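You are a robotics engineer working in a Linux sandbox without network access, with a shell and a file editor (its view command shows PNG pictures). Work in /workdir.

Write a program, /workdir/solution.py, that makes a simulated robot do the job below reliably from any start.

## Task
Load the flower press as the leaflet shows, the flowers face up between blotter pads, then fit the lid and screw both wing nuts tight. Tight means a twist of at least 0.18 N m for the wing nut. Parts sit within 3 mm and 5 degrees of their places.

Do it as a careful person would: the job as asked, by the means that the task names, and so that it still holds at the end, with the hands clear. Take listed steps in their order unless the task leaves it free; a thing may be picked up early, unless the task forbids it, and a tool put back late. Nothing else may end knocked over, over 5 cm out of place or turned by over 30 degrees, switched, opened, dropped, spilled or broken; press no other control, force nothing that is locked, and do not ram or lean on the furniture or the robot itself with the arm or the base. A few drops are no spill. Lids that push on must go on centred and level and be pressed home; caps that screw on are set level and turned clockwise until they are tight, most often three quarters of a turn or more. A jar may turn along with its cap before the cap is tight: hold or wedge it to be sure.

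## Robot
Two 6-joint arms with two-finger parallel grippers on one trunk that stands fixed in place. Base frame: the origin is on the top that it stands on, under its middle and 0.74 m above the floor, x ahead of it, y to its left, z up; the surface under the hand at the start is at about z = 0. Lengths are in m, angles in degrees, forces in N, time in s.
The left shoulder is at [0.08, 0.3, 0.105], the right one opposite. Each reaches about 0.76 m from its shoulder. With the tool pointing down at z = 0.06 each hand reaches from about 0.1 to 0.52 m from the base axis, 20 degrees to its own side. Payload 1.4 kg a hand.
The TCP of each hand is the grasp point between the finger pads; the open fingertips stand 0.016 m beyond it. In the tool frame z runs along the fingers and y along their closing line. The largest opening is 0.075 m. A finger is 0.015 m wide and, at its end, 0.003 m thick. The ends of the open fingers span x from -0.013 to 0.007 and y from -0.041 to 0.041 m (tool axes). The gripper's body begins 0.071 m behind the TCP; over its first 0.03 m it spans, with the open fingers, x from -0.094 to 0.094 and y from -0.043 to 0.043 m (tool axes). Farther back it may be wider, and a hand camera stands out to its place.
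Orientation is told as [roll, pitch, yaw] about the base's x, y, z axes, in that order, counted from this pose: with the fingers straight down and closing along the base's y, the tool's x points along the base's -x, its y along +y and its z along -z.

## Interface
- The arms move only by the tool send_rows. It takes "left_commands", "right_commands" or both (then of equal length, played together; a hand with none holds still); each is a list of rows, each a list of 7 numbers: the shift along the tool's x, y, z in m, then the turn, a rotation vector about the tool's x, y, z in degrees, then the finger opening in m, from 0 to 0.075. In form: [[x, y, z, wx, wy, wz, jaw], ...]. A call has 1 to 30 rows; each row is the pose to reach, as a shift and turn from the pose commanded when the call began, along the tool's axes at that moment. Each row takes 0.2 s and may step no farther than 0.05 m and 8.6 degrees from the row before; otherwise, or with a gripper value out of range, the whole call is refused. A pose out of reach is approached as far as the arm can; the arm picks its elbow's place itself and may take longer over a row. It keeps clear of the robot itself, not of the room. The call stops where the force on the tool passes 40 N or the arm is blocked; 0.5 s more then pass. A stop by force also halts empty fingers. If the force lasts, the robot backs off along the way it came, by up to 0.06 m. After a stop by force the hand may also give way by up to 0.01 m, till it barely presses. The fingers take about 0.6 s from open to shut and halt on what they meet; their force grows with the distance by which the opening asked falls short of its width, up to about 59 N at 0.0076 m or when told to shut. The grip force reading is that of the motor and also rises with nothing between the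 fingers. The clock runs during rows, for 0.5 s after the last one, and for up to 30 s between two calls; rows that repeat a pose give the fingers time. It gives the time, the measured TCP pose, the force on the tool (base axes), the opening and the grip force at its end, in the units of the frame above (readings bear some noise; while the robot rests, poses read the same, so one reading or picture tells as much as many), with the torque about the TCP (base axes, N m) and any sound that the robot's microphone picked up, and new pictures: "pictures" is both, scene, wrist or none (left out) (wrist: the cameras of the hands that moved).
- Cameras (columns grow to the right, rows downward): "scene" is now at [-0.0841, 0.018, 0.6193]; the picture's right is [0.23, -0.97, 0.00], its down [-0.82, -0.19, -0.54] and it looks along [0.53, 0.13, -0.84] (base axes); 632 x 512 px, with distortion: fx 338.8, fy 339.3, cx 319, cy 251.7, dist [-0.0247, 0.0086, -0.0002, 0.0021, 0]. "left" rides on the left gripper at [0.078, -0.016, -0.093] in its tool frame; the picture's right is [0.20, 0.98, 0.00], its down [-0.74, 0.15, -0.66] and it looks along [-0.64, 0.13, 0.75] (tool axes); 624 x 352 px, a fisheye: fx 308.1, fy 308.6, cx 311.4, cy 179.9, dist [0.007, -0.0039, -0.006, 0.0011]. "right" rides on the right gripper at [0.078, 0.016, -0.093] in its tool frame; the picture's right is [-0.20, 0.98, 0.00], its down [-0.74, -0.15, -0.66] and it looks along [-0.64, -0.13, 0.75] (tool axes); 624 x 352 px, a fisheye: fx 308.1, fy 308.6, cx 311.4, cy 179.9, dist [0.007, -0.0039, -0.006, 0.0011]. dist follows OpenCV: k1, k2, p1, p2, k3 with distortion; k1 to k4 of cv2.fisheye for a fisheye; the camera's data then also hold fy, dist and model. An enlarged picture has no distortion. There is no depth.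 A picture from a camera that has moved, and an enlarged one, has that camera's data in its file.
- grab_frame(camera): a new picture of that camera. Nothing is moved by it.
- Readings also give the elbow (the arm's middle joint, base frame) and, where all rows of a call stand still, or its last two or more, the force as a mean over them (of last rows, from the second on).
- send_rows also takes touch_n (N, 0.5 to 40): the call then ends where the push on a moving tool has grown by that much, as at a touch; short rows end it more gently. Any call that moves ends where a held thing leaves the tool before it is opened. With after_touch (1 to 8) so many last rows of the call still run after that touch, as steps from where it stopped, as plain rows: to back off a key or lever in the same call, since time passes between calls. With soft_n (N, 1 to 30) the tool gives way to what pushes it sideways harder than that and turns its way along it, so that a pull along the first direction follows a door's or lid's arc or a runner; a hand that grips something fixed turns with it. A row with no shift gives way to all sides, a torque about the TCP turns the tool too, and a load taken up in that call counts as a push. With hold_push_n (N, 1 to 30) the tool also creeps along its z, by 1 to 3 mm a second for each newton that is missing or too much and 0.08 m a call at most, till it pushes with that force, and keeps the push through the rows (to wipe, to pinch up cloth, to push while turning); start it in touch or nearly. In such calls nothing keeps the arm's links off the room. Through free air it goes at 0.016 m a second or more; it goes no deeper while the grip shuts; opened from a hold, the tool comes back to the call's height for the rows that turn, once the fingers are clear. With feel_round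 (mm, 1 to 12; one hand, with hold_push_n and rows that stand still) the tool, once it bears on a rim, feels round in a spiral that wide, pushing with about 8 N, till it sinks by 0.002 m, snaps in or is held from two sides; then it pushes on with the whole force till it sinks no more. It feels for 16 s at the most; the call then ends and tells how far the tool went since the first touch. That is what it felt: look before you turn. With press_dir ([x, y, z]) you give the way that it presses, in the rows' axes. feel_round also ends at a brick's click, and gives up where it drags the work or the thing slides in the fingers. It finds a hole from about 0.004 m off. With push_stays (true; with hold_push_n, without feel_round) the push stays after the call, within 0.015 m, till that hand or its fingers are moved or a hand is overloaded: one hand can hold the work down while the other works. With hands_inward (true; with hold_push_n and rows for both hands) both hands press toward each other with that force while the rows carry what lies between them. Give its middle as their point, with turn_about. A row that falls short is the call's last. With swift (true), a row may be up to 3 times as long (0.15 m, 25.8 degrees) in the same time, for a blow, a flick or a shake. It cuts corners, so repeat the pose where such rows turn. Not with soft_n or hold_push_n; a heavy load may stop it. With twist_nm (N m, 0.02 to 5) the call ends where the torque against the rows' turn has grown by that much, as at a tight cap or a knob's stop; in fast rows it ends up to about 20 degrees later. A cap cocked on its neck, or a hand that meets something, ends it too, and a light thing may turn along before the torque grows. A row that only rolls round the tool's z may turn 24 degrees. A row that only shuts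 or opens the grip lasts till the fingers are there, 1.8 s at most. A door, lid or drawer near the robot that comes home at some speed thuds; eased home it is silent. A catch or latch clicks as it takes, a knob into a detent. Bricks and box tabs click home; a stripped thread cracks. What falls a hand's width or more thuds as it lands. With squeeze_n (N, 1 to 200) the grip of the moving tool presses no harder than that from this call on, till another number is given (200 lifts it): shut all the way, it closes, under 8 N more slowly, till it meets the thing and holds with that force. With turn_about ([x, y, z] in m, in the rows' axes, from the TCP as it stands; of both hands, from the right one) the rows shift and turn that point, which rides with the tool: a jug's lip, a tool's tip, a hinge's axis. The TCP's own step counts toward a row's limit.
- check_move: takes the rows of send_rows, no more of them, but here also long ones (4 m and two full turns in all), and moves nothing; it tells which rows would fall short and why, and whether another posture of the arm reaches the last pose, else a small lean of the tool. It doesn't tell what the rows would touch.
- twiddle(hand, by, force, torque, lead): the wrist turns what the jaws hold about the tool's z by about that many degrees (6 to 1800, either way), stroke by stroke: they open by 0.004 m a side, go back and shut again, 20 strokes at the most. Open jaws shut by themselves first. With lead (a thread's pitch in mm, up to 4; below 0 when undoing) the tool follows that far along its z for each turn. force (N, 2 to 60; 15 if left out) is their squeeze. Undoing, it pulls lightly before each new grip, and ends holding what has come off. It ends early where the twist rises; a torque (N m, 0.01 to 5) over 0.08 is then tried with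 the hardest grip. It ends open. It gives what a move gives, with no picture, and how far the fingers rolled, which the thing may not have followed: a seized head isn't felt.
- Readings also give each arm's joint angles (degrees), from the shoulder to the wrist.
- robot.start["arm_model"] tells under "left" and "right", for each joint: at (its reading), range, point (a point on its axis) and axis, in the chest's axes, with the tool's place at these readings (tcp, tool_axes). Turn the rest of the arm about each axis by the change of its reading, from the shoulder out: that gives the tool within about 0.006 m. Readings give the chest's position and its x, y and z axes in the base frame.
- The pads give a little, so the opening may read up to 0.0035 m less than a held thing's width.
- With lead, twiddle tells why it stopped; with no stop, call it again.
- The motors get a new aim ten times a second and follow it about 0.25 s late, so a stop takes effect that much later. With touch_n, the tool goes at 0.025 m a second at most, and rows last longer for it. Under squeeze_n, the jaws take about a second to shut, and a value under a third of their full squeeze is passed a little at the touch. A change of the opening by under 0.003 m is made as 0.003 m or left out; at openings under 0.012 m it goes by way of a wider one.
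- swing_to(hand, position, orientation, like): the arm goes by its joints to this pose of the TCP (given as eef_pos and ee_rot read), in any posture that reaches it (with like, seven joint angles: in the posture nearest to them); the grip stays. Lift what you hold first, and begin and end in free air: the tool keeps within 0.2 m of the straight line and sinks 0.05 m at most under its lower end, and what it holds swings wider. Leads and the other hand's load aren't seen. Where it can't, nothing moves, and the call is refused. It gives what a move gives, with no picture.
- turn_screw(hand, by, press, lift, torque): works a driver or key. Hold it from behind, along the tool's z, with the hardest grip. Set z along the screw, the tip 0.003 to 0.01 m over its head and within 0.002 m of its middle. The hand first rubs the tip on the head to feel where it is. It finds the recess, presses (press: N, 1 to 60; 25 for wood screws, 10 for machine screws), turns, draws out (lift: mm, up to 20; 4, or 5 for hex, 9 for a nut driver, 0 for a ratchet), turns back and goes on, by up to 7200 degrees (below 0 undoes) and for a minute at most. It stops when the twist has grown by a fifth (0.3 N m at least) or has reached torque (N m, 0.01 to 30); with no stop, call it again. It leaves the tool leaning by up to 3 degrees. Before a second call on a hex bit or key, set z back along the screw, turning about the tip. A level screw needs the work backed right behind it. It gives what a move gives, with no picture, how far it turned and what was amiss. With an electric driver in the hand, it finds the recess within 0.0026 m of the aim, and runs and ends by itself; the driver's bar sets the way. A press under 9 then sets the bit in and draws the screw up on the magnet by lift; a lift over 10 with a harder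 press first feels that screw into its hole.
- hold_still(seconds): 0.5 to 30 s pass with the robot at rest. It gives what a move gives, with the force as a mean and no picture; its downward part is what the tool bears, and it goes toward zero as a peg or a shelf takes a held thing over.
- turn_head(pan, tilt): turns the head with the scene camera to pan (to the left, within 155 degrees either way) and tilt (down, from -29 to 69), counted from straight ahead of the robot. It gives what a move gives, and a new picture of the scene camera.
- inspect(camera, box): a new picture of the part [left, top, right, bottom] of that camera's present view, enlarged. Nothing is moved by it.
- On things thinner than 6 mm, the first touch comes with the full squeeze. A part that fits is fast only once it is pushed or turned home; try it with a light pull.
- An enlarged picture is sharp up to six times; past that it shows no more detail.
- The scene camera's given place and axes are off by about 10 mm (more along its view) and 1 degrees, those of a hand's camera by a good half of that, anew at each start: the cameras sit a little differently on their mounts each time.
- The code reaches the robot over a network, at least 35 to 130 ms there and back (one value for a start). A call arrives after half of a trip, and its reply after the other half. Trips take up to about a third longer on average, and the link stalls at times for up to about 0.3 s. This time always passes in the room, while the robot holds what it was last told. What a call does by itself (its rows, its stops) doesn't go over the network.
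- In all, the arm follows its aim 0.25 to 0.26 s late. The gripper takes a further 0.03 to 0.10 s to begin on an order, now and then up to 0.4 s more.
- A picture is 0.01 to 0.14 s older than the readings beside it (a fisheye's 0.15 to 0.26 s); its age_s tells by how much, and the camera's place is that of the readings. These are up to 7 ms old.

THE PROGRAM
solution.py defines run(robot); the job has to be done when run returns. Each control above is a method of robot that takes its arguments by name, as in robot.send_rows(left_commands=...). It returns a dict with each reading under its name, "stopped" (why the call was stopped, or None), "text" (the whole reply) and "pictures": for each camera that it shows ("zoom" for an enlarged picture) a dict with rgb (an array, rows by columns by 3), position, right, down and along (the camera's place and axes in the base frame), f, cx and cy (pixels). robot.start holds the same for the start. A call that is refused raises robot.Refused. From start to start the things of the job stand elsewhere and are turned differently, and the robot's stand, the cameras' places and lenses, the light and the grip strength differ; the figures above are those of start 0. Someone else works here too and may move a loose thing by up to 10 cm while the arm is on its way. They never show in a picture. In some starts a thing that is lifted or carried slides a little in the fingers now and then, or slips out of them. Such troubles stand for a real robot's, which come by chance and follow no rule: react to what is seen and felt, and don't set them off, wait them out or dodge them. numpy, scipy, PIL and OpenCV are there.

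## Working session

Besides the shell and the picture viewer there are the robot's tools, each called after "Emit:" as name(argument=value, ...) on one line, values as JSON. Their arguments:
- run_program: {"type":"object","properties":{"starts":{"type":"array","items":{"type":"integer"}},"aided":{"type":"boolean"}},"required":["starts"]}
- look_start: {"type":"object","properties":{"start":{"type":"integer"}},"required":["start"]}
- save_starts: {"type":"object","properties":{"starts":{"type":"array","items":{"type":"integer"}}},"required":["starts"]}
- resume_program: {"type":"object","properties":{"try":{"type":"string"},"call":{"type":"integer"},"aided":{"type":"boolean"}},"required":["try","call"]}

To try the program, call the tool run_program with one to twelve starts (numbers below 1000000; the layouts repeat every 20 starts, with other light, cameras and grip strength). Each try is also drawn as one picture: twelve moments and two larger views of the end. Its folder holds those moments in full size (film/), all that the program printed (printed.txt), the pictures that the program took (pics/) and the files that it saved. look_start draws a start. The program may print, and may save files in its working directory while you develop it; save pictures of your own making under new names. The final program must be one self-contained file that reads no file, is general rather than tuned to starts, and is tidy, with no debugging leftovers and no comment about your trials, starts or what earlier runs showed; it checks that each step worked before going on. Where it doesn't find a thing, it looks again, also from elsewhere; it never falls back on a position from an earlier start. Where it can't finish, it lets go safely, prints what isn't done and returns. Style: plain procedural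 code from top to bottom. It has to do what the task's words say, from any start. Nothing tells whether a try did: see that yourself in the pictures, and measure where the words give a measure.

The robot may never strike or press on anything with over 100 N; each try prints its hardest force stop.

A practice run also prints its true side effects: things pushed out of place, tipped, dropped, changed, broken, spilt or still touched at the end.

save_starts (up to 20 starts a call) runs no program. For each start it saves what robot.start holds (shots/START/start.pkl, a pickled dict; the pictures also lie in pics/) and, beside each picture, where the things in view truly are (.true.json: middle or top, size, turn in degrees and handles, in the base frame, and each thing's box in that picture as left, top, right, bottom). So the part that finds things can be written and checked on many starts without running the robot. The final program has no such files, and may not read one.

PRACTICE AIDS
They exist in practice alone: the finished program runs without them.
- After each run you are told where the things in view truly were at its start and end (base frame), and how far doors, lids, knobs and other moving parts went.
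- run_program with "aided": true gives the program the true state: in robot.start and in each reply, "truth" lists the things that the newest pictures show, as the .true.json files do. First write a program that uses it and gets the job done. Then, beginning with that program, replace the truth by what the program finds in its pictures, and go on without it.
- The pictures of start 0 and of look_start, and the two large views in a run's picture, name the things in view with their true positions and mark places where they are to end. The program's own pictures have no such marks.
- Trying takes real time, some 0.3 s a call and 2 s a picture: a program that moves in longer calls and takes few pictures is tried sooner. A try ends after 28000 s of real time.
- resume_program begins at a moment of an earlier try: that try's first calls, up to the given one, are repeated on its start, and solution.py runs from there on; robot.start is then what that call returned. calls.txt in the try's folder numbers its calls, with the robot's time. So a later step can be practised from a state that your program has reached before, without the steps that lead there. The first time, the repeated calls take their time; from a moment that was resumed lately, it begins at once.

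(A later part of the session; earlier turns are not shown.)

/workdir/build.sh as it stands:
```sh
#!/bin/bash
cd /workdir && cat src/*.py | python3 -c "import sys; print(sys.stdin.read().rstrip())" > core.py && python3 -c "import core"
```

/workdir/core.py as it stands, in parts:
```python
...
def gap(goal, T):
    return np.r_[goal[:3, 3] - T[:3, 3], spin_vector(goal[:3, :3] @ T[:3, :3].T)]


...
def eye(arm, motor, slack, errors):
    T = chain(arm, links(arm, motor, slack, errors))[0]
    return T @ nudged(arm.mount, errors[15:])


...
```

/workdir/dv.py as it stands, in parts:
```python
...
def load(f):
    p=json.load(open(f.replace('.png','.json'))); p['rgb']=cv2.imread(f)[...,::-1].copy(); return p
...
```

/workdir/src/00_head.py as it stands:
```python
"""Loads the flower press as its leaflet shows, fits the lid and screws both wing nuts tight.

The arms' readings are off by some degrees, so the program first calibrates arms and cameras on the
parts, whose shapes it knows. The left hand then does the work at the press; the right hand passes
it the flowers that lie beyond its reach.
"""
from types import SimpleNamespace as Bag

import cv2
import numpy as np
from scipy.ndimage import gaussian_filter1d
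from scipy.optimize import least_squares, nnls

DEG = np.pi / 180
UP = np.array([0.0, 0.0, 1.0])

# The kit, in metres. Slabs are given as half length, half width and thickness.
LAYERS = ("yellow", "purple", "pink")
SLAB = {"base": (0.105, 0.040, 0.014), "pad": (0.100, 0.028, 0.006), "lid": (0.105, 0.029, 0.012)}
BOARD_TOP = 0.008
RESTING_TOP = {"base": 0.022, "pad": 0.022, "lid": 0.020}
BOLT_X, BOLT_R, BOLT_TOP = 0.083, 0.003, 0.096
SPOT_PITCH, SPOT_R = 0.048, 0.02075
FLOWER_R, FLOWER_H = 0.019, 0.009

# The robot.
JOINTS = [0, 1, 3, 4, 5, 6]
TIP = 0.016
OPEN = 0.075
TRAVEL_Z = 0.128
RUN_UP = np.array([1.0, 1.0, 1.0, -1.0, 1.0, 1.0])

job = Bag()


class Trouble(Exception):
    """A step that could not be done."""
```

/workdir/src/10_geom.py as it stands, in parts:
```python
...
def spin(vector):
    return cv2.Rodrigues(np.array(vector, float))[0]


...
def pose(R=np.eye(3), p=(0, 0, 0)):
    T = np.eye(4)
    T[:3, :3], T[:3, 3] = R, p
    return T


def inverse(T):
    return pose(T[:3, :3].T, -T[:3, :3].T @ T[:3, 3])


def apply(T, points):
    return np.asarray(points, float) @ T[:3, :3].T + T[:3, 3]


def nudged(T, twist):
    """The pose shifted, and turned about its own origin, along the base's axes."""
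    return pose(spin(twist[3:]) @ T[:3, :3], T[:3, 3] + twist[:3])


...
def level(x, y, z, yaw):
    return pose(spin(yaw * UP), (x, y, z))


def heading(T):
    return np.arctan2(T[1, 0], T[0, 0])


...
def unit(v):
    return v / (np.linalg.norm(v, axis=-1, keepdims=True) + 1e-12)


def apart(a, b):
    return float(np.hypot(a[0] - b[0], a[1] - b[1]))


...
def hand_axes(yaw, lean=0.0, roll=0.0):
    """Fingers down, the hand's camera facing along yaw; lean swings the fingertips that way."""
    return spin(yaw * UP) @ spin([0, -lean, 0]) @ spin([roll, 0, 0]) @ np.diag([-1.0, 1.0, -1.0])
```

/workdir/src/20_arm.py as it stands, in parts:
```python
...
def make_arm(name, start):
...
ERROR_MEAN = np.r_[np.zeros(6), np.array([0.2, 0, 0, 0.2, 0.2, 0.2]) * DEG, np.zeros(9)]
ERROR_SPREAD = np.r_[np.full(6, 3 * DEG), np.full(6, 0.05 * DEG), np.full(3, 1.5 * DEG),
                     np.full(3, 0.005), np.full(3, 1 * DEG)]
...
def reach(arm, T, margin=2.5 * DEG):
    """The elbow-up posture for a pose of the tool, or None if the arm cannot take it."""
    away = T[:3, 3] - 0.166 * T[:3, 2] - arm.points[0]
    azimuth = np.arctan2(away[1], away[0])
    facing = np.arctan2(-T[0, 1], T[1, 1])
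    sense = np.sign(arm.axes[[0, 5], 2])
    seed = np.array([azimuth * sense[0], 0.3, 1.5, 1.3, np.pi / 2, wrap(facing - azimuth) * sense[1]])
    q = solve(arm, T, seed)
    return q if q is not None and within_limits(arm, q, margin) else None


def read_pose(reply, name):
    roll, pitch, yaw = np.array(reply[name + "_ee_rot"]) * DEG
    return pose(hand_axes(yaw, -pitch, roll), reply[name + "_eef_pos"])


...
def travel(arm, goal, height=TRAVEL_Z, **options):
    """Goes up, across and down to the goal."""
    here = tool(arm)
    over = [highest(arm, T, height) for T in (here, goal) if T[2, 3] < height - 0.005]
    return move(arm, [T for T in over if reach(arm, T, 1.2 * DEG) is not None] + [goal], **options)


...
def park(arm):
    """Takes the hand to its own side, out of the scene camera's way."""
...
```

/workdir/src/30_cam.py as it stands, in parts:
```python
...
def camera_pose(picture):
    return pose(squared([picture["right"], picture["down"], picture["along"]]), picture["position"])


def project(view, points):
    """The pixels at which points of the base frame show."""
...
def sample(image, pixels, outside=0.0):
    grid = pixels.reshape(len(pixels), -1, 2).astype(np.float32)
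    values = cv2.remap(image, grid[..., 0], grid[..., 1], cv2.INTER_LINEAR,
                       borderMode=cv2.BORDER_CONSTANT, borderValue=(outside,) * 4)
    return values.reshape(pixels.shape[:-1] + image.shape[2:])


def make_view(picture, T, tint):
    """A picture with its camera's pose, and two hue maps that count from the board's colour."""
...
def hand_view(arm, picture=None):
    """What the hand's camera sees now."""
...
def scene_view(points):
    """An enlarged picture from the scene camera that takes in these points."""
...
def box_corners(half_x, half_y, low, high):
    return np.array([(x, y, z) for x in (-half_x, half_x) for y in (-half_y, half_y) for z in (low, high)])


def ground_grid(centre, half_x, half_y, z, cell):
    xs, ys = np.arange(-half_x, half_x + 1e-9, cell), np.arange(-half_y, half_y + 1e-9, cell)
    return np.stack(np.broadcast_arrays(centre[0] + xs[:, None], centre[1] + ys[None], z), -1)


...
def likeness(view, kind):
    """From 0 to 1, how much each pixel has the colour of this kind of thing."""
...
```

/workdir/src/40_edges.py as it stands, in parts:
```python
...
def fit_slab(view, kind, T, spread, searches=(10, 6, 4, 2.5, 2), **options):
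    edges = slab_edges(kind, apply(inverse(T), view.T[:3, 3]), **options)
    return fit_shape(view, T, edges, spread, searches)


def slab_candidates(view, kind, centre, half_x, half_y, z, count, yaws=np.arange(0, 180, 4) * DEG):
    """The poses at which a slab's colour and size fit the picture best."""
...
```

```bash
cd /workdir
python3 - <<'EOF'
s=open('/workdir/src/20_arm.py').read()
s=s.replace("away = T[:3, 3] - 0.166 * T[:3, 2] - arm.points[0]","away = apply(T, WRIST) - arm.points[0]")
s=s.replace('''def read_pose(reply''','''def leaned(arm, T, most, point=(0, 0, TIP), margin=2.5 * DEG):
    """The pose, leaned outward about a point of the tool no more than the arm needs; or None."""
    pivot = apply(T, point)
    axis = unit(np.cross(pivot - arm.points[0], UP))
    for lean in np.arange(0, most + 1e-6, 1.5 * DEG):
        R = spin(axis * lean) @ T[:3, :3]
        candidate = pose(R, pivot - R @ point)
        if reach(arm, candidate, margin) is not None:
            return candidate
    return None


def read_pose(reply''')
open('/workdir/src/20_arm.py','w').write(s)
s=open('/workdir/src/00_head.py').read()
s=s.replace("TIP = 0.016\n","TIP = 0.016\nWRIST = (-0.0445, 0.0, -0.166)\n")
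open('/workdir/src/00_head.py','w').write(s)
EOF
cat > src/50_calib.py <<'EOF'
# ---------------------------------------------------------------- first survey and calibration

LOOSE = (0.012, 0.012, 0.012, 5 * DEG, 5 * DEG, 5 * DEG)
FLAT = (0.012, 0.012, 0.001, 0.3 * DEG, 0.3 * DEG, 5 * DEG)
BENCH, BENCH_HALF = np.array([0.35, 0.15, 0.0]), (0.27, 0.50)


def board_tint(view, points):
    """The commonest hue among the brighter of these points, which is the board's."""
    pixels = project(view, points.reshape(-1, 1, 3))
    smooth = [cv2.GaussianBlur(channel, (0, 0), 1.5) for channel in (view.red, view.yellow, view.light)]
    red, yellow, light, clear = (sample(channel, pixels)[:, 0] for channel in smooth + [view.clear])
    keep = (clear > 0.99) & (light >= np.median(light[clear > 0.99]))
    hues = np.c_[red, yellow][keep][::max(1, keep.sum() // 1500)]
    near = np.abs(hues[:, None] - hues[None]).max(-1) < 0.04
    return np.median(hues[near[near.sum(1).argmax()]], 0)


def close_view(T, half=0.125):
    """An enlarged scene picture of the slab at this pose."""
    return scene_view(apply(T, box_corners(half, 0.06, -0.02, 0.08)))


def find_slabs(kind, count, centre=BENCH, half=BENCH_HALF, spread=LOOSE, avoid=()):
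    """Looks for resting slabs of a kind with the scene camera."""
    wide = scene_view(box_corners(half[0] + 0.05, half[1] + 0.05, 0, 0.02) + centre * [1, 1, 0])
    found = []
    for guess in slab_candidates(wide, kind, centre, *half, RESTING_TOP[kind], count + 3):
        if len(found) < count and all(apart(guess[:3, 3], T[:3, 3]) > 0.04 for T in [*avoid, *(f.T for f in found)]):
            fit = fit_slab(close_view(guess), kind, guess, spread, (24, 16, 10, 6, 4, 2.5, 2))
            if fit.share > 0.6 and fit.count > 60:
                found.append(fit)
    return found


def first_survey():
    """Finds base, lid and pads; what the scene camera saw of them goes into the calibration."""
    job.scene_tint = None
    middle = ground_grid((0.33, 0.03), 0.15, 0.2, BOARD_TOP, 0.006)
    job.scene_tint = board_tint(scene_view(middle.reshape(-1, 3)), middle)
    job.marks, job.sightings = [], []
    for kind, count in (("lid", 1), ("base", 1), ("pad", 4)):
        fits = find_slabs(kind, count, avoid=[mark.T for mark in job.marks])
        if not fits:
            raise Trouble("the %s was not found" % kind)
        for fit in fits:
            job.marks.append(Bag(kind=kind, T=level(*fit.T[:2, 3], RESTING_TOP[kind], heading(fit.T))))
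            add_sighting(None, job.scene.T, len(job.marks) - 1, fit)
    adjust()


def add_sighting(arm, camera, index, fit):
    noise = np.diag(np.array([3e-4] * 3 + [0.08 * DEG] * 3) ** 2)
    covariance = np.linalg.inv(fit.information + np.eye(6)) + noise
    job.sightings.append(Bag(arm=arm, index=index, seen=inverse(camera) @ fit.T,
                             joints=arm and (arm.motor.copy(), arm.slack.copy()),
                             whiten=np.linalg.cholesky(np.linalg.inv(covariance)).T))


def adjust():
    """Finds the errors of arms and cameras, and the slabs' places, that best explain all sightings."""
    size, scene_spread = len(ERROR_MEAN), np.array([0.01] * 3 + [1 * DEG] * 3)

    def unpack(x):
        marks = [level(px, py, mark.T[2, 3], yaw) for mark, (px, py, yaw) in zip(job.marks, x[2 * size + 6:].reshape(-1, 3))]
        return {"left": x[:size], "right": x[size:2 * size]}, x[2 * size:2 * size + 6], marks

    def misses(x):
        errors, scene, marks = unpack(x)
        terms = [(e - ERROR_MEAN) / ERROR_SPREAD for e in errors.values()] + [scene / scene_spread]
        cameras = {}
        for s in job.sightings:
            key = s.arm and s.joints[0].tobytes()
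            if key not in cameras:
                cameras[key] = eye(s.arm, *s.joints, errors[s.arm.name]) if s.arm else nudged(job.scene_given, scene)
            miss = s.whiten @ gap(cameras[key] @ s.seen, marks[s.index])
            terms.append(miss / (1 + miss @ miss / 16) ** 0.25)
        return np.concatenate(terms)

    start = np.r_[job.left.errors, job.right.errors, job.scene_errors,
                  np.ravel([(*mark.T[:2, 3], heading(mark.T)) for mark in job.marks])]
    result = least_squares(misses, start, method="lm", x_scale=0.01, ftol=1e-4)
    errors, job.scene_errors, marks = unpack(result.x)
    job.left.errors, job.right.errors = errors["left"], errors["right"]
    for mark, T in zip(job.marks, marks):
        mark.T = T
    job.misfit = np.linalg.norm(result.fun[2 * size + 6:].reshape(-1, 6), axis=1)


def swing_view(view):
    """Turns a hand camera's assumed pose till the slabs' colours lie where the slabs are."""
    maps = {kind: cv2.GaussianBlur((2 * likeness(view, kind) - 1) * view.clear, (0, 0), 3) for kind in ("pad", "lid")}
    groups = []
    for mark in job.marks:
        length, width, _ = SLAB[mark.kind]
        for grow, sign in ((-0.007, 1), (0.009, -1)):
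            rim = ([(x * length, y * (width + grow), 0) for x in np.linspace(-0.9, 0.9, 7) for y in (-1, 1)]
                   + [(x * (length + grow), y * width, 0) for x in (-1, 1) for y in (-0.6, 0, 0.6)])
            groups.append((maps["pad" if mark.kind == "pad" else "lid"], apply(mark.T, rim) - view.T[:3, 3], sign))
    best = np.zeros(3)
    for step, count in ((1.5 * DEG, 6), (0.5 * DEG, 2)):
        ticks = np.arange(-count, count + 1) * step
        turns = best + np.stack(np.meshgrid(ticks, ticks, ticks), -1).reshape(-1, 3)
        spins = np.array([spin(turn) for turn in turns])
        score = sum(sign * sample(image, project(view, rays @ spins + view.T[:3, 3])).sum(1)
                    for image, rays, sign in groups)
        best = turns[(score - 100 * (turns ** 2).sum(1)).argmax()]
    view.T = nudged(view.T, np.r_[0, 0, 0, best])


def sight_marks(arm):
    """Adds what a hand's camera sees of the slabs to the sightings."""
    reply = arm.reply
    view = hand_view(arm)
    if arm.tint is None:
        base = next(mark.T for mark in job.marks if mark.kind == "base")
        arm.tint = board_tint(view, ground_grid(base[:2, 3] - (0.03, 0.12), 0.12, 0.16, BOARD_TOP, 0.005))
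        arm.reply = reply
        view = hand_view(arm)
    swing_view(view)
    count = 0
    for index, mark in enumerate(job.marks):
        if np.linalg.norm(mark.T[:3, 3] - view.T[:3, 3]) < 0.45:
            fit = fit_slab(view, mark.kind, mark.T, LOOSE, (14, 10, 6, 4, 2.5, 2))
            if fit.share > 0.75 and fit.count > 55:
                add_sighting(arm, view.T, index, fit)
                count += 1
    return count


def view_pose(arm, target, yaw, lean=0.0, roll=0.0, height=TRAVEL_Z, ahead=24 * DEG):
    """A pose at this height from which the hand's camera sees the target above the fingertips."""
    R = hand_axes(yaw, lean, roll)
    ray, offset = R @ (-np.sin(ahead), 0.1 * -np.sign(arm.mount[1, 3]), np.cos(ahead)), R @ arm.mount[:3, 3]
    return pose(R, target - ray * (target[2] - height - offset[2]) / ray[2] - offset)


def calibrate():
    """Shows each hand's camera the slabs from several postures."""
    base, lid = (next(mark.T[:3, 3] for mark in job.marks if mark.kind == kind) for kind in ("base", "lid"))
    pads = sorted((mark.T[:3, 3] for mark in job.marks if mark.kind == "pad"), key=lambda p: p[0])
    rack, kit = np.mean(pads, 0), (2 * base + lid) / 3
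    plans = {"left": [(kit + (0, 0.05, 0), -60, 22, 0, 0.16), (rack, -85, 0, 0, 0.12), (rack, 0, 0, 0, 0.12),
                      (rack, 80, 0, 0, 0.10), (pads[0], -60, 0, 0, 0.07), (pads[-1], -90, 0, 0, 0.07),
                      (rack, -90, 15, 0, 0.08), (rack, 70, 15, 10, 0.12), (pads[-1], -10, 20, 0, 0.10),
                      (base + (0, 0.05, 0), -90, 0, 0, 0.13), (base - (0, 0.04, 0), -90, 0, 0, 0.13),
                      (kit, -10, 0, 0, 0.13), (kit, 45, 0, 0, 0.13)],
             "right": [(kit, 55, 32, 0, 0.16), (kit, 90, 25, 0, 0.14), (kit, 30, 25, 0, 0.14),
                       (base, 70, 42, 0, 0.17), (base - (0, 0.05, 0), 100, 10, 0, 0.13),
                       (base - (0, 0.05, 0), 60, 12, -15, 0.13), (kit, 75, 38, 15, 0.13),
                       (base - (0, 0.03, 0), 120, 25, 0, 0.14), (base - (0, 0.03, 0), 0, 15, 25, 0.14)]}
    for arm in job.arms:
        good = 0
        for target, yaw, lean, roll, height in plans[arm.name]:
            goal = leaned(arm, view_pose(arm, target, yaw * DEG, lean * DEG, roll * DEG, height), 25 * DEG,
                          margin=5 * DEG)
            if goal is None:
                continue
            travel(arm, goal, 0.135 if good < 2 or arm is job.right else height, exact=True, pictures="wrist")
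            if sight_marks(arm):
                good += 1
                if good in (1, 2, 4, 7):
                    adjust()
        if good < 4:
            raise Trouble("the %s arm could not be calibrated" % arm.name)
        adjust()
        park(arm)


def set_up(robot):
    job.robot = robot
    job.arms = job.left, job.right = [make_arm(name, robot.start) for name in ("left", "right")]
    job.scene_given = camera_pose(robot.start["pictures"]["scene"])
    job.scene = make_view(robot.start["pictures"]["scene"], job.scene_given, None)
    job.scene_errors = np.zeros(6)
    job.finger_margin = 18


EOF
cat > devrun.py <<'EOF'
"""dev wrapper: records calls, allows checkpoints."""
import sys; sys.path.insert(0,'/workdir')
from dv import *
import os, traceback
class Rec:
    def __init__(s,robot):
        s.r=robot; s.start=robot.start; s.Refused=robot.Refused; s.n=0; s.log=[]; s.last=robot.start; s.truth=robot.start.get('truth')
    def __getattr__(s,name):
        f=getattr(s.r,name)
        def g(**kw):
            r=f(**kw); s.n+=1; s.last=r
            if r.get('truth'): s.truth=r['truth']
            s.log.append((s.n,name,kw,{k:v for k,v in r.items() if k not in('pictures','text')}))
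            odd=[k for k in r if not any(k.startswith(p) for p in('left_','right_','chest','head','time','text','stopped','pictures','truth')) and 'joints allow' not in k]
            if r.get('stopped') or (odd and name!='inspect' and name!='grab_frame'): dbg('!! call',s.n,name,r.get('stopped'),[(k,r[k]) for k in odd])
            return r
        return g
F=[None]; T0=time.time()
def dbg(*a):
    if F[0] is None: F[0]=open('dbg.txt','a')
    print('[%d %ds]'%(getattr(getattr(job,'robot',None),'n',0),time.time()-T0),*a,file=F[0],flush=True)
core.dbg=dbg
def state(): return {k:v for k,v in vars(job).items() if k!='robot'}
def checkpoint(name):
    pickle.dump((job.robot.n,state()),open('ck_%s.pkl'%name,'wb')); dbg('CHECKPOINT',name)
def restore(robot,path):
    n,st=pickle.load(open(path,'rb')); vars(job).update(st); job.robot=robot; robot.n=n
NV=[0]
def keep(tag,view,**kw):
    os.makedirs('views',exist_ok=True); NV[0]+=1
    d={k:v for k,v in vars(view).items() if k in('lens','T')}; d['rgb']=(view.rgb-4).astype(np.uint8); d['clear']=view.clear>0.5
    d['tint']=(float(np.log(view.rgb[0,0,0]/view.rgb[0,0,1])-view.red[0,0]),float(np.log(view.rgb[0,0,1]/view.rgb[0,0,2])-view.yellow[0,0]))
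    pickle.dump((d,kw),open('views/%04d_%03d_%s.pkl'%(job.robot.n,NV[0],tag),'wb'))
def getview(f):
    d,kw=pickle.load(open(f,'rb')); v=make_view(dict(d['lens'],rgb=d['rgb']),d['T'],d['tint']); v.clear=d['clear'].astype(np.float32); return v,kw
def guarded(robot,fn):
    R=Rec(robot)
    try: fn(R)
    except Exception: dbg(traceback.format_exc()); print(traceback.format_exc()[-300:])
    pickle.dump(R.log,open('log.pkl','wb')); dbg('end cpu',time.process_time())
def spy(name,fn):
    f=getattr(core,name)
    def g(*a,**k):
        r=f(*a,**k); fn(r,*a,**k); return r
    setattr(core,name,g)
EOF
cat > solution.py <<'EOF'
import sys; sys.path.insert(0,'/workdir')
from devrun import *
def main(R):
    def onfit(r,view,kind,T,*a,**k):
        if r.count: dbg('fit',kind,T[:3,3].round(3),'share %.2f'%r.share,r.count,(gap(r.T,T)*np.r_[[1000]*3,[1/DEG]*3]).round(1)); keep(kind,view,kind=kind,T0=T,T=r.T,share=r.share)
    spy('fit_slab',onfit); spy('adjust',lambda r: dbg('adjust',job.misfit.round(1)))
    set_up(R)
    for a in job.arms: park(a)
    core.first_survey(); checkpoint('survey')
    core.calibrate(); checkpoint('cal')
    for m in job.marks: dbg(m.kind,m.T[:3,3],heading(m.T)/DEG)
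    for a in job.arms: dbg(a.name,(a.errors[:15]/DEG).round(2),(a.errors[15:18]*1000).round(1),(a.errors[18:]/DEG).round(2),(a.lag/DEG).round(2).tolist())
def run(robot): guarded(robot,main)
EOF
./build.sh
```

```text
(no output)
```

Emit:
run_program(starts=[0])

```text
start 0: the program ran to its end; ended at 138 s after 37 calls; force stops 0; side effects: none; picture: runs/006_start0/film.png
truly, at the start (base frame, m): press base middle [0.327, 0.12, 0.052], turned -90.0 degrees; blotter pad middle [0.191, 0.36, 0.019], turned -90.0 degrees; yellow chrysanthemum head middle [0.218, -0.026, 0.013], turned 138.0 degrees; yellow chrysanthemum head middle [0.493, -0.238, 0.008], turned -89.0 degrees; yellow chrysanthemum head middle [0.149, 0.006, 0.011], turned -134.0 degrees; blotter pad middle [0.275, 0.36, 0.019], turned -90.0 degrees; purple aster head middle [0.377, -0.24, 0.009], turned 158.0 degrees; purple aster head middle [0.335, -0.025, 0.013], turned -74.0 degrees; purple aster head middle [0.478, -0.151, 0.013], turned -167.0 degrees; blotter pad middle [0.359, 0.36, 0.019], turned -90.0 degrees; pink daisy head middle [0.385, -0.174, 0.013], turned -83.0 degrees; pink daisy head middle [0.322, -0.117, 0.013], turned 149.0 degrees; pink daisy head middle [0.418, -0.074, 0.013], turned 89.0 degrees; blotter pad middle [0.443, 0.36, 0.019], turned -90.0 degrees; press lid middle [0.439, 0.12, 0.014], turned -90.0 degrees; wing nut middle [0.219, 0.153, 0.017], turned -133.0 degrees
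truly, at the end (base frame, m): press base middle [0.327, 0.12, 0.052], turned -90.0 degrees; blotter pad middle [0.191, 0.36, 0.019], turned -90.0 degrees; yellow chrysanthemum head middle [0.218, -0.026, 0.013], turned 138.0 degrees; yellow chrysanthemum head middle [0.493, -0.238, 0.008], turned -89.0 degrees; yellow chrysanthemum head middle [0.149, 0.006, 0.011], turned -134.0 degrees; blotter pad middle [0.275, 0.36, 0.019], turned -90.0 degrees; purple aster head middle [0.377, -0.24, 0.009], turned 158.0 degrees; purple aster head middle [0.335, -0.025, 0.013], turned -74.0 degrees; purple aster head middle [0.478, -0.151, 0.013], turned -167.0 degrees; blotter pad middle [0.359, 0.36, 0.019], turned -90.0 degrees; pink daisy head middle [0.385, -0.174, 0.013], turned -83.0 degrees; pink daisy head middle [0.322, -0.117, 0.013], turned 149.0 degrees; pink daisy head middle [0.418, -0.074, 0.013], turned 89.0 degrees; blotter pad middle [0.443, 0.36, 0.019], turned -90.0 degrees; press lid middle [0.439, 0.12, 0.014], turned -90.0 degrees; wing nut middle [0.219, 0.153, 0.017], turned -133.0 degrees
```

```bash
cd /workdir; d=$(ls -d runs/* | tail -1); cut -c1-190 $d/dbg.txt | head -150
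```

```text
[5 6s] fit lid [0.47  0.136 0.02 ] share 0.93 200 [-10.7  -3.    4.6   0.4  -0.7   2.3]
[7 8s] fit base [0.35  0.136 0.022] share 0.82 137 [-2.8 -3.4  4.   0.5 -1.9  2.3]
[9 10s] fit pad [0.383 0.376 0.022] share 1.00 198 [-2.8 -2.1  2.4  0.4 -0.6  2.3]
[10 11s] fit pad [0.296 0.376 0.022] share 1.00 198 [-0.  -2.2  1.2  0.5 -0.5  2.3]
[11 11s] fit pad [0.467 0.376 0.022] share 1.00 198 [-2.8 -2.   3.9  0.4 -0.6  2.3]
[12 12s] fit pad [0.212 0.373 0.022] share 0.99 154 [ 0.2  1.1 -0.9  0.7 -0.6  2.4]
[12 12s] adjust [1.3 4.9 1.5 1.9 1.1 2.3]
[12 12s] CHECKPOINT survey
[13 16s] fit lid [0.454 0.13  0.02 ] share 0.65 139 [-5.1  6.6  9.7  2.8 -8.3  3.1]
[13 16s] fit base [0.342 0.13  0.022] share 0.93 96 [-2.4 -0.9  3.5  1.1 -1.9  2.2]
[13 17s] fit pad [0.374 0.37  0.022] share 1.00 38 [-10.   -0.4   5.8   1.2  -1.7   2. ]
[13 17s] fit pad [0.458 0.37  0.022] share 0.99 142 [-12.4   3.4  11.3   1.7  -1.2   2.5]
[13 17s] adjust [1.2 4.9 1.6 1.9 1.2 2.3 1.6 1.4]
[14 20s] fit lid [0.451 0.126 0.02 ] share 0.84 147 [ 2.2 -4.2  0.3 -0.4  0.3 -0.3]
[14 20s] fit base [0.339 0.126 0.022] share 0.93 155 [-0.2  1.3  4.  -0.1 -0.6 -0.2]
[14 20s] fit pad [0.371 0.366 0.022] share 1.00 165 [ 0.5  0.4  2.4  0.   0.6 -0. ]
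[14 20s] fit pad [0.287 0.366 0.022] share 1.00 103 [ 0.6 -0.   0.4 -0.4 -0.4 -0.1]
[14 20s] fit pad [0.455 0.366 0.022] share 1.00 132 [ 0.6  0.1  2.7 -0.4 -0.2 -0.3]
[14 20s] fit pad [0.203 0.366 0.022] share 1.00 122 [ 0.6  0.8  1.1 -0.1 -0.5 -0.2]
[14 21s] adjust [1.3 4.9 1.5 1.9 1.2 2.3 1.9 1.4 2.6 2.4 1.4 1.2 0.9 0.5]
[15 25s] fit lid [0.453 0.129 0.02 ] share 0.78 126 [ 1.1 -2.7  5.3 -0.5 -6.8  0.6]
[15 25s] fit base [0.341 0.128 0.022] share 0.90 89 [-2.4  0.3  7.1 -0.3 -1.2  0.6]
[15 25s] fit pad [0.373 0.369 0.022] share 1.00 151 [-4.4 -0.8  4.1 -0.  -0.8  0.8]
[15 25s] fit pad [0.289 0.369 0.022] share 0.99 142 [-4.2 -1.3  2.5 -0.1 -0.2  0.7]
[15 25s] fit pad [0.457 0.369 0.022] share 0.99 111 [-5.1 -0.3  6.4 -0.3 -0.9  0.6]
[16 30s] fit pad [0.373 0.369 0.022] share 1.00 125 [-1.5 -6.2  3.9  1.3 -1.2 -2. ]
[16 30s] fit pad [0.289 0.369 0.022] share 1.00 109 [-1.6 -3.3  2.2  0.9 -2.5 -2. ]
[16 30s] fit pad [0.457 0.369 0.022] share 1.00 99 [-1.6 -9.6  7.   1.2 -1.4 -1.8]
[16 30s] fit pad [0.205 0.368 0.022] share 1.00 154 [-1.1 -0.4  0.3  1.  -2.  -2.1]
[16 31s] adjust [1.3 5.  1.6 1.9 1.1 2.3 3.3 1.2 2.6 2.5 1.4 1.7 1.1 1.1 3.8 2.5 2.  1.7 1.5 1.8 1.4 0.9 1.6]
[17 38s] fit lid [0.448 0.12  0.02 ] share 0.63 97 [ 7.2 -0.6  1.1 -0.8 -0.6  0.4]
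[17 38s] fit base [0.337 0.119 0.022] share 0.90 105 [ 1.8  3.6  5.2 -0.3 -0.3  0.9]
[17 38s] fit pad [0.368 0.36  0.022] share 1.00 77 [-0.1  2.3  1.2 -0.6 -0.1  0.6]
[17 38s] fit pad [0.284 0.359 0.022] share 1.00 152 [-0.3  0.8  1.6 -0.4  0.4  0.9]
[17 38s] fit pad [0.452 0.36  0.022] share 1.00 53 [ 1.1  3.8  0.8 -0.4 -0.2  1. ]
[17 38s] fit pad [0.2   0.359 0.022] share 1.00 104 [-0.3 -0.6  1.8 -0.6  1.5  0.8]
[18 42s] fit lid [0.448 0.12  0.02 ] share 0.85 181 [-1.1 -3.9  2.1 -0.4 -0.  -0.1]
[18 42s] fit pad [0.368 0.36  0.022] share 1.00 79 [-1.1 -3.   0.3 -0.6 -0.8  0.1]
[18 43s] fit pad [0.284 0.359 0.022] share 0.98 126 [-0.6 -2.7  0.3 -0.3 -0.5 -0.1]
[18 43s] fit pad [0.452 0.36  0.022] share 0.99 137 [-1.  -3.2  0.2 -0.6  0.1 -0.1]
[18 43s] fit pad [0.2   0.359 0.022] share 1.00 46 [-1.1 -3.  -0.4 -0.2  0.  -0.2]
[19 46s] fit lid [0.448 0.12  0.02 ] share 0.71 92 [ 2.6 -1.7  2.4 -0.6 -0.8  0.7]
[19 46s] fit base [0.337 0.119 0.022] share 0.87 146 [ 0.9  0.8  4.6 -0.7 -0.1  0.4]
[19 46s] fit pad [0.368 0.36  0.022] share 1.00 141 [-0.8  0.8  1.5 -0.5  0.6  0.6]
[19 46s] fit pad [0.284 0.359 0.022] share 1.00 90 [-0.9 -0.8  0.5 -0.7 -0.3  0.5]
[19 46s] fit pad [0.452 0.36  0.022] share 1.00 136 [-0.8  1.5  1.4 -0.7  0.1  0.2]
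[19 46s] fit pad [0.2   0.359 0.022] share 1.00 113 [-1.  -1.2  1.  -0.7 -0.2  0.7]
[19 47s] adjust [1.3 5.  1.6 2.  1.1 2.3 3.5 2.4 3.3 1.9 2.5 2.5 2.  1.9 3.9 2.9 2.1 2.  1.8 1.9 1.4 1.2 1.3 2.9 1.2 1.9 2.  1.9 1.4 1.2 1.1 3.5 1.7 1.7 1.7 1.8]
[21 56s] fit pad [0.365 0.361 0.022] share 1.00 153 [ 0.6  0.7 -0.3  0.2 -0.4  0.5]
[21 56s] fit pad [0.281 0.361 0.022] share 1.00 130 [ 0.3  0.1 -1.   0.3 -0.7  0.4]
[21 56s] fit pad [0.449 0.361 0.022] share 1.00 110 [ 0.7  1.4  0.5  0.4 -0.5  0.9]
[21 56s] fit pad [0.197 0.361 0.022] share 1.00 149 [ 0.6 -1.4 -0.7  0.  -0.6  0.5]
[22 61s] fit lid [0.446 0.121 0.02 ] share 0.54 91 [ -4.5   3.3  10.5  -0.6 -10.9   0.1]
[22 61s] fit pad [0.449 0.361 0.022] share 1.00 198 [-0.2 -3.1  1.  -0.9  0.  -0.2]
[23 65s] fit lid [0.446 0.121 0.02 ] share 1.00 99 [ 2.8 -0.5  1.1 -0.3 -0.7  0.1]
[23 65s] fit base [0.334 0.121 0.022] share 0.94 152 [ 1.9  0.2  2.9 -0.  -0.4 -0. ]
[23 65s] fit pad [0.449 0.361 0.022] share 1.00 27 [ 3.8  0.  -1.3  0.2 -0.8  0.2]
[24 68s] fit lid [0.446 0.121 0.02 ] share 1.00 141 [ 1.7  5.5 -0.4 -0.2  0.6  2.7]
[24 68s] fit base [0.334 0.121 0.022] share 0.97 84 [ 1.5  1.6  3.1 -0.5  0.8  2.5]
[25 72s] fit lid [0.446 0.121 0.02 ] share 1.00 146 [ 1.   1.1  0.9 -0.1  1.4  0. ]
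[25 72s] fit base [0.334 0.121 0.022] share 0.86 110 [1.  1.6 3.3 0.1 0.5 0.1]
[25 72s] fit pad [0.365 0.361 0.022] share 1.00 184 [1.1 2.2 0.5 0.4 0.5 0.3]
[25 72s] fit pad [0.281 0.361 0.022] share 0.93 63 [1.  2.6 0.5 0.4 0.3 0.2]
[25 72s] fit pad [0.449 0.361 0.022] share 1.00 192 [1.1 1.9 0.6 0.3 0.3 0.3]
[26 76s] fit lid [0.446 0.121 0.02 ] share 0.99 178 [ 1.   0.3  1.7 -0.1  0.  -0.1]
[26 76s] fit base [0.334 0.121 0.022] share 1.00 55 [ 0.6  0.7  3.9  0.  -0.8 -0. ]
[26 76s] fit pad [0.281 0.361 0.022] share 1.00 88 [ 0.7  2.6  0.6  0.4  0.  -0. ]
[26 76s] fit pad [0.449 0.361 0.022] share 1.00 109 [0.9 0.6 1.6 0.2 0.  0.2]
[26 76s] fit pad [0.197 0.361 0.022] share 1.00 198 [ 0.2  2.3  1.   0.2  0.1 -0.1]
[26 77s] adjust [1.6 5.  1.6 1.9 1.3 2.4 3.4 2.1 3.  2.2 2.4 2.5 2.3 2.1 3.9 2.4 2.3 2.1 1.8 2.5 1.2 2.1 2.  3.  1.2 1.7 2.  2.6 2.1 1.6 2.  4.  2.3 2.5 1.7 2.1 1.9 1.8 2.2 2.1 3.1 1.3
 4.4 1.9 4.1 2.6 5.4 2.6 1.  2.5 2.9 1.  2.5 1.4]
[28 85s] fit lid [0.445 0.12  0.02 ] share 0.84 180 [-2.6 -1.4  4.4 -1.2 -2.2 -1.2]
[28 85s] fit base [0.333 0.119 0.022] share 0.90 103 [-4.5  0.5  5.2 -1.2 -0.9 -1.2]
[28 89s] adjust [1.6 5.  1.6 1.9 1.3 2.4 3.4 2.1 3.  2.2 2.4 2.5 2.3 2.1 4.  2.4 2.3 2.1 1.8 2.5 1.2 2.2 2.  3.  1.2 1.7 2.  2.6 2.1 1.6 2.  4.  2.3 2.5 1.7 2.1 1.9 1.8 2.2 2.1 3.1 1.4
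 4.4 2.  4.1 2.6 5.4 2.6 1.  2.5 2.9 1.  2.5 1.4 3.  1.2]
[29 93s] fit lid [0.445 0.119 0.02 ] share 0.95 181 [ 0.6  1.1 -2.6  0.9 -0.8  0.4]
[29 93s] fit base [0.333 0.118 0.022] share 0.95 103 [ 0.2  0.2 -1.3  0.6 -1.   0.5]
[29 94s] adjust [1.6 5.  1.6 1.9 1.3 2.4 3.4 2.1 3.  2.2 2.4 2.5 2.3 2.1 4.  2.3 2.4 2.1 1.8 2.5 1.2 2.1 2.  3.  1.2 1.7 2.1 2.6 2.2 1.6 2.  4.  2.3 2.5 1.7 2.1 1.9 1.8 2.2 2.1 3.1 1.4
 4.5 2.1 4.1 2.5 5.4 2.6 1.  2.5 2.8 1.  2.5 1.4 3.  2.4 1.6 3.1]
[30 98s] fit lid [0.442 0.114 0.02 ] share 0.89 186 [ 2.3  2.4  1.7 -0.3 -0.9  0.4]
[30 98s] fit base [0.33  0.115 0.022] share 0.77 100 [ 0.9  1.6  3.5 -0.3 -0.4  0.6]
[30 98s] fit pad [0.365 0.355 0.022] share 1.00 191 [-0.2  2.5  0.2 -0.1 -0.1  0.7]
[30 98s] fit pad [0.281 0.356 0.022] share 1.00 198 [-0.4  1.9  0.1 -0.1  0.1  0.7]
[30 98s] fit pad [0.197 0.357 0.022] share 0.93 106 [-0.5  2.3 -0.5  0.   0.1  0.7]
[31 102s] fit lid [0.442 0.114 0.02 ] share 0.72 154 [ 3.7  5.3  1.6 -0.1 -1.5  0.7]
[31 102s] fit base [0.33  0.115 0.022] share 0.88 148 [-0.3 -0.1  3.3 -0.4 -1.   0.2]
[31 104s] adjust [1.5 5.  1.6 1.9 1.3 2.4 3.4 2.1 3.  2.2 2.4 2.5 2.3 2.1 4.  2.3 2.4 2.1 1.8 2.5 1.2 2.2 2.  3.1 1.3 1.8 2.1 2.4 2.1 1.6 2.1 4.  2.2 2.6 1.7 2.1 1.9 1.8 2.2 2.1 3.  1.5
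 4.5 2.2 4.1 2.6 5.4 2.6 0.9 2.5 2.7 1.  2.5 1.4 3.8 1.  3.1 3.3 2.1 3.5 1.2 1.4 1.3 2.1]
[32 108s] fit lid [0.443 0.116 0.02 ] share 0.97 141 [ 1.1  3.  -1.   0.7 -0.6  0.4]
[32 108s] fit base [0.331 0.117 0.022] share 0.99 143 [ 0.6  2.7 -0.1  0.4 -0.9  0.3]
[32 108s] fit pad [0.365 0.357 0.022] share 0.97 192 [-0.5  4.1 -0.4  0.6 -0.7  0.4]
[33 112s] fit lid [0.443 0.116 0.02 ] share 0.84 161 [ 2.3  1.7  1.  -0.  -2.3 -0.1]
[33 112s] fit base [0.331 0.117 0.022] share 0.84 82 [ 1.1  1.7  1.1  0.5 -1.3  0.5]
[33 112s] fit pad [0.197 0.358 0.022] share 1.00 81 [ 0.8  2.4 -0.4  0.3 -0.5  0. ]
[34 115s] fit lid [0.443 0.116 0.02 ] share 0.89 186 [ 1.1  2.1  0.1  0.9 -1.4  0.5]
[34 115s] fit base [0.331 0.117 0.022] share 0.89 115 [ 0.2  1.6 -0.2  0.8 -2.   0.5]
[34 116s] adjust [1.8 5.1 1.6 1.9 1.3 2.4 3.4 2.1 3.1 2.4 2.5 2.5 2.3 2.  4.1 2.3 2.3 2.1 1.8 2.5 1.1 2.1 2.1 3.1 1.3 1.8 2.  2.3 2.1 1.7 2.  4.1 2.1 2.6 1.7 2.2 2.  1.8 2.2 2.1 2.9 1.8
 4.5 2.4 4.2 2.6 5.4 2.6 0.9 2.4 2.4 1.  2.5 1.4 3.9 1.5 3.  2.5 2.2 3.9 2.1 2.  2.6 2.6 2.2 3.5 3.4 3.4 2.6 0.9 4.5 3. ]
[35 120s] fit lid [0.442 0.113 0.02 ] share 0.97 173 [-0.3 -0.4 -0.5  0.3  0.   0.2]
[35 120s] fit base [0.33  0.114 0.022] share 0.89 131 [-0.3 -0.3  0.4  0.4 -1.   0.4]
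[36 124s] fit lid [0.442 0.113 0.02 ] share 0.85 132 [ 3.7  1.1  2.1 -0.5 -1.6  0.2]
[36 124s] fit base [0.33  0.114 0.022] share 0.79 123 [ 1.7  0.3  3.4 -0.5 -0.7  0.2]
[36 124s] fit pad [0.366 0.354 0.022] share 0.97 193 [ 2.6  1.7 -1.1 -0.3 -0.6  0.4]
[36 124s] fit pad [0.281 0.356 0.022] share 1.00 60 [ 1.6 -0.5 -0.5 -0.5 -0.2  0.3]
[36 126s] adjust [1.8 5.1 1.6 1.9 1.3 2.4 3.4 2.1 3.1 2.5 2.5 2.5 2.3 1.9 4.1 2.3 2.4 2.1 1.7 2.6 1.1 2.1 2.1 3.2 1.3 1.8 2.  2.2 2.1 1.7 2.1 4.2 2.1 2.6 1.8 2.3 2.  1.8 2.2 2.1 2.9 1.8
 4.6 2.5 4.2 2.7 5.3 2.6 0.9 2.4 2.3 1.  2.5 1.5 3.9 2.2 3.6 1.8 2.2 3.8 2.1 2.1 2.5 2.9 2.9 3.4 3.2 3.1 2.7 2.  5.4 2.7 3.3 4.3 2.6 3.5 2.4 1.4]
[37 135s] CHECKPOINT cal
[37 135s] lid [0.4422 0.113  0.02  ] 89.205035924922
[37 135s] base [0.3304 0.1147 0.022 ] 89.26256185519816
[37 135s] pad [0.3654 0.3546 0.022 ] 89.16506069707867
[37 135s] pad [0.2813 0.3558 0.022 ] 89.13374915554208
[37 135s] pad [0.4495 0.3533 0.022 ] 89.1900960125846
[37 135s] pad [0.1972 0.3571 0.022 ] 89.11527533556131
[37 135s] left [ 0.73 -0.69  0.74 -2.5  -0.97 -1.25  0.2   0.   -0.    0.2   0.2   0.2   1.03  1.4   2.94] [-2.7  0.3  1.6] [-0.69  0.4   0.14] [[-0.6, -1.6, -1.2, -0.96, -0.9, -1.1], [0.63,
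[37 135s] right [-1.58  1.95 -0.43  1.77  0.33 -0.51  0.2  -0.    0.    0.2   0.2   0.2  -1.    0.11  1.1 ] [ 1.7 -1.6 -0.9] [ 0.7  -0.19  0.1 ] [[-0.6, -1.6, -1.2, -1.42, -0.9, -1.1], [0.57
[37 135s] end cpu 20.289254994
```

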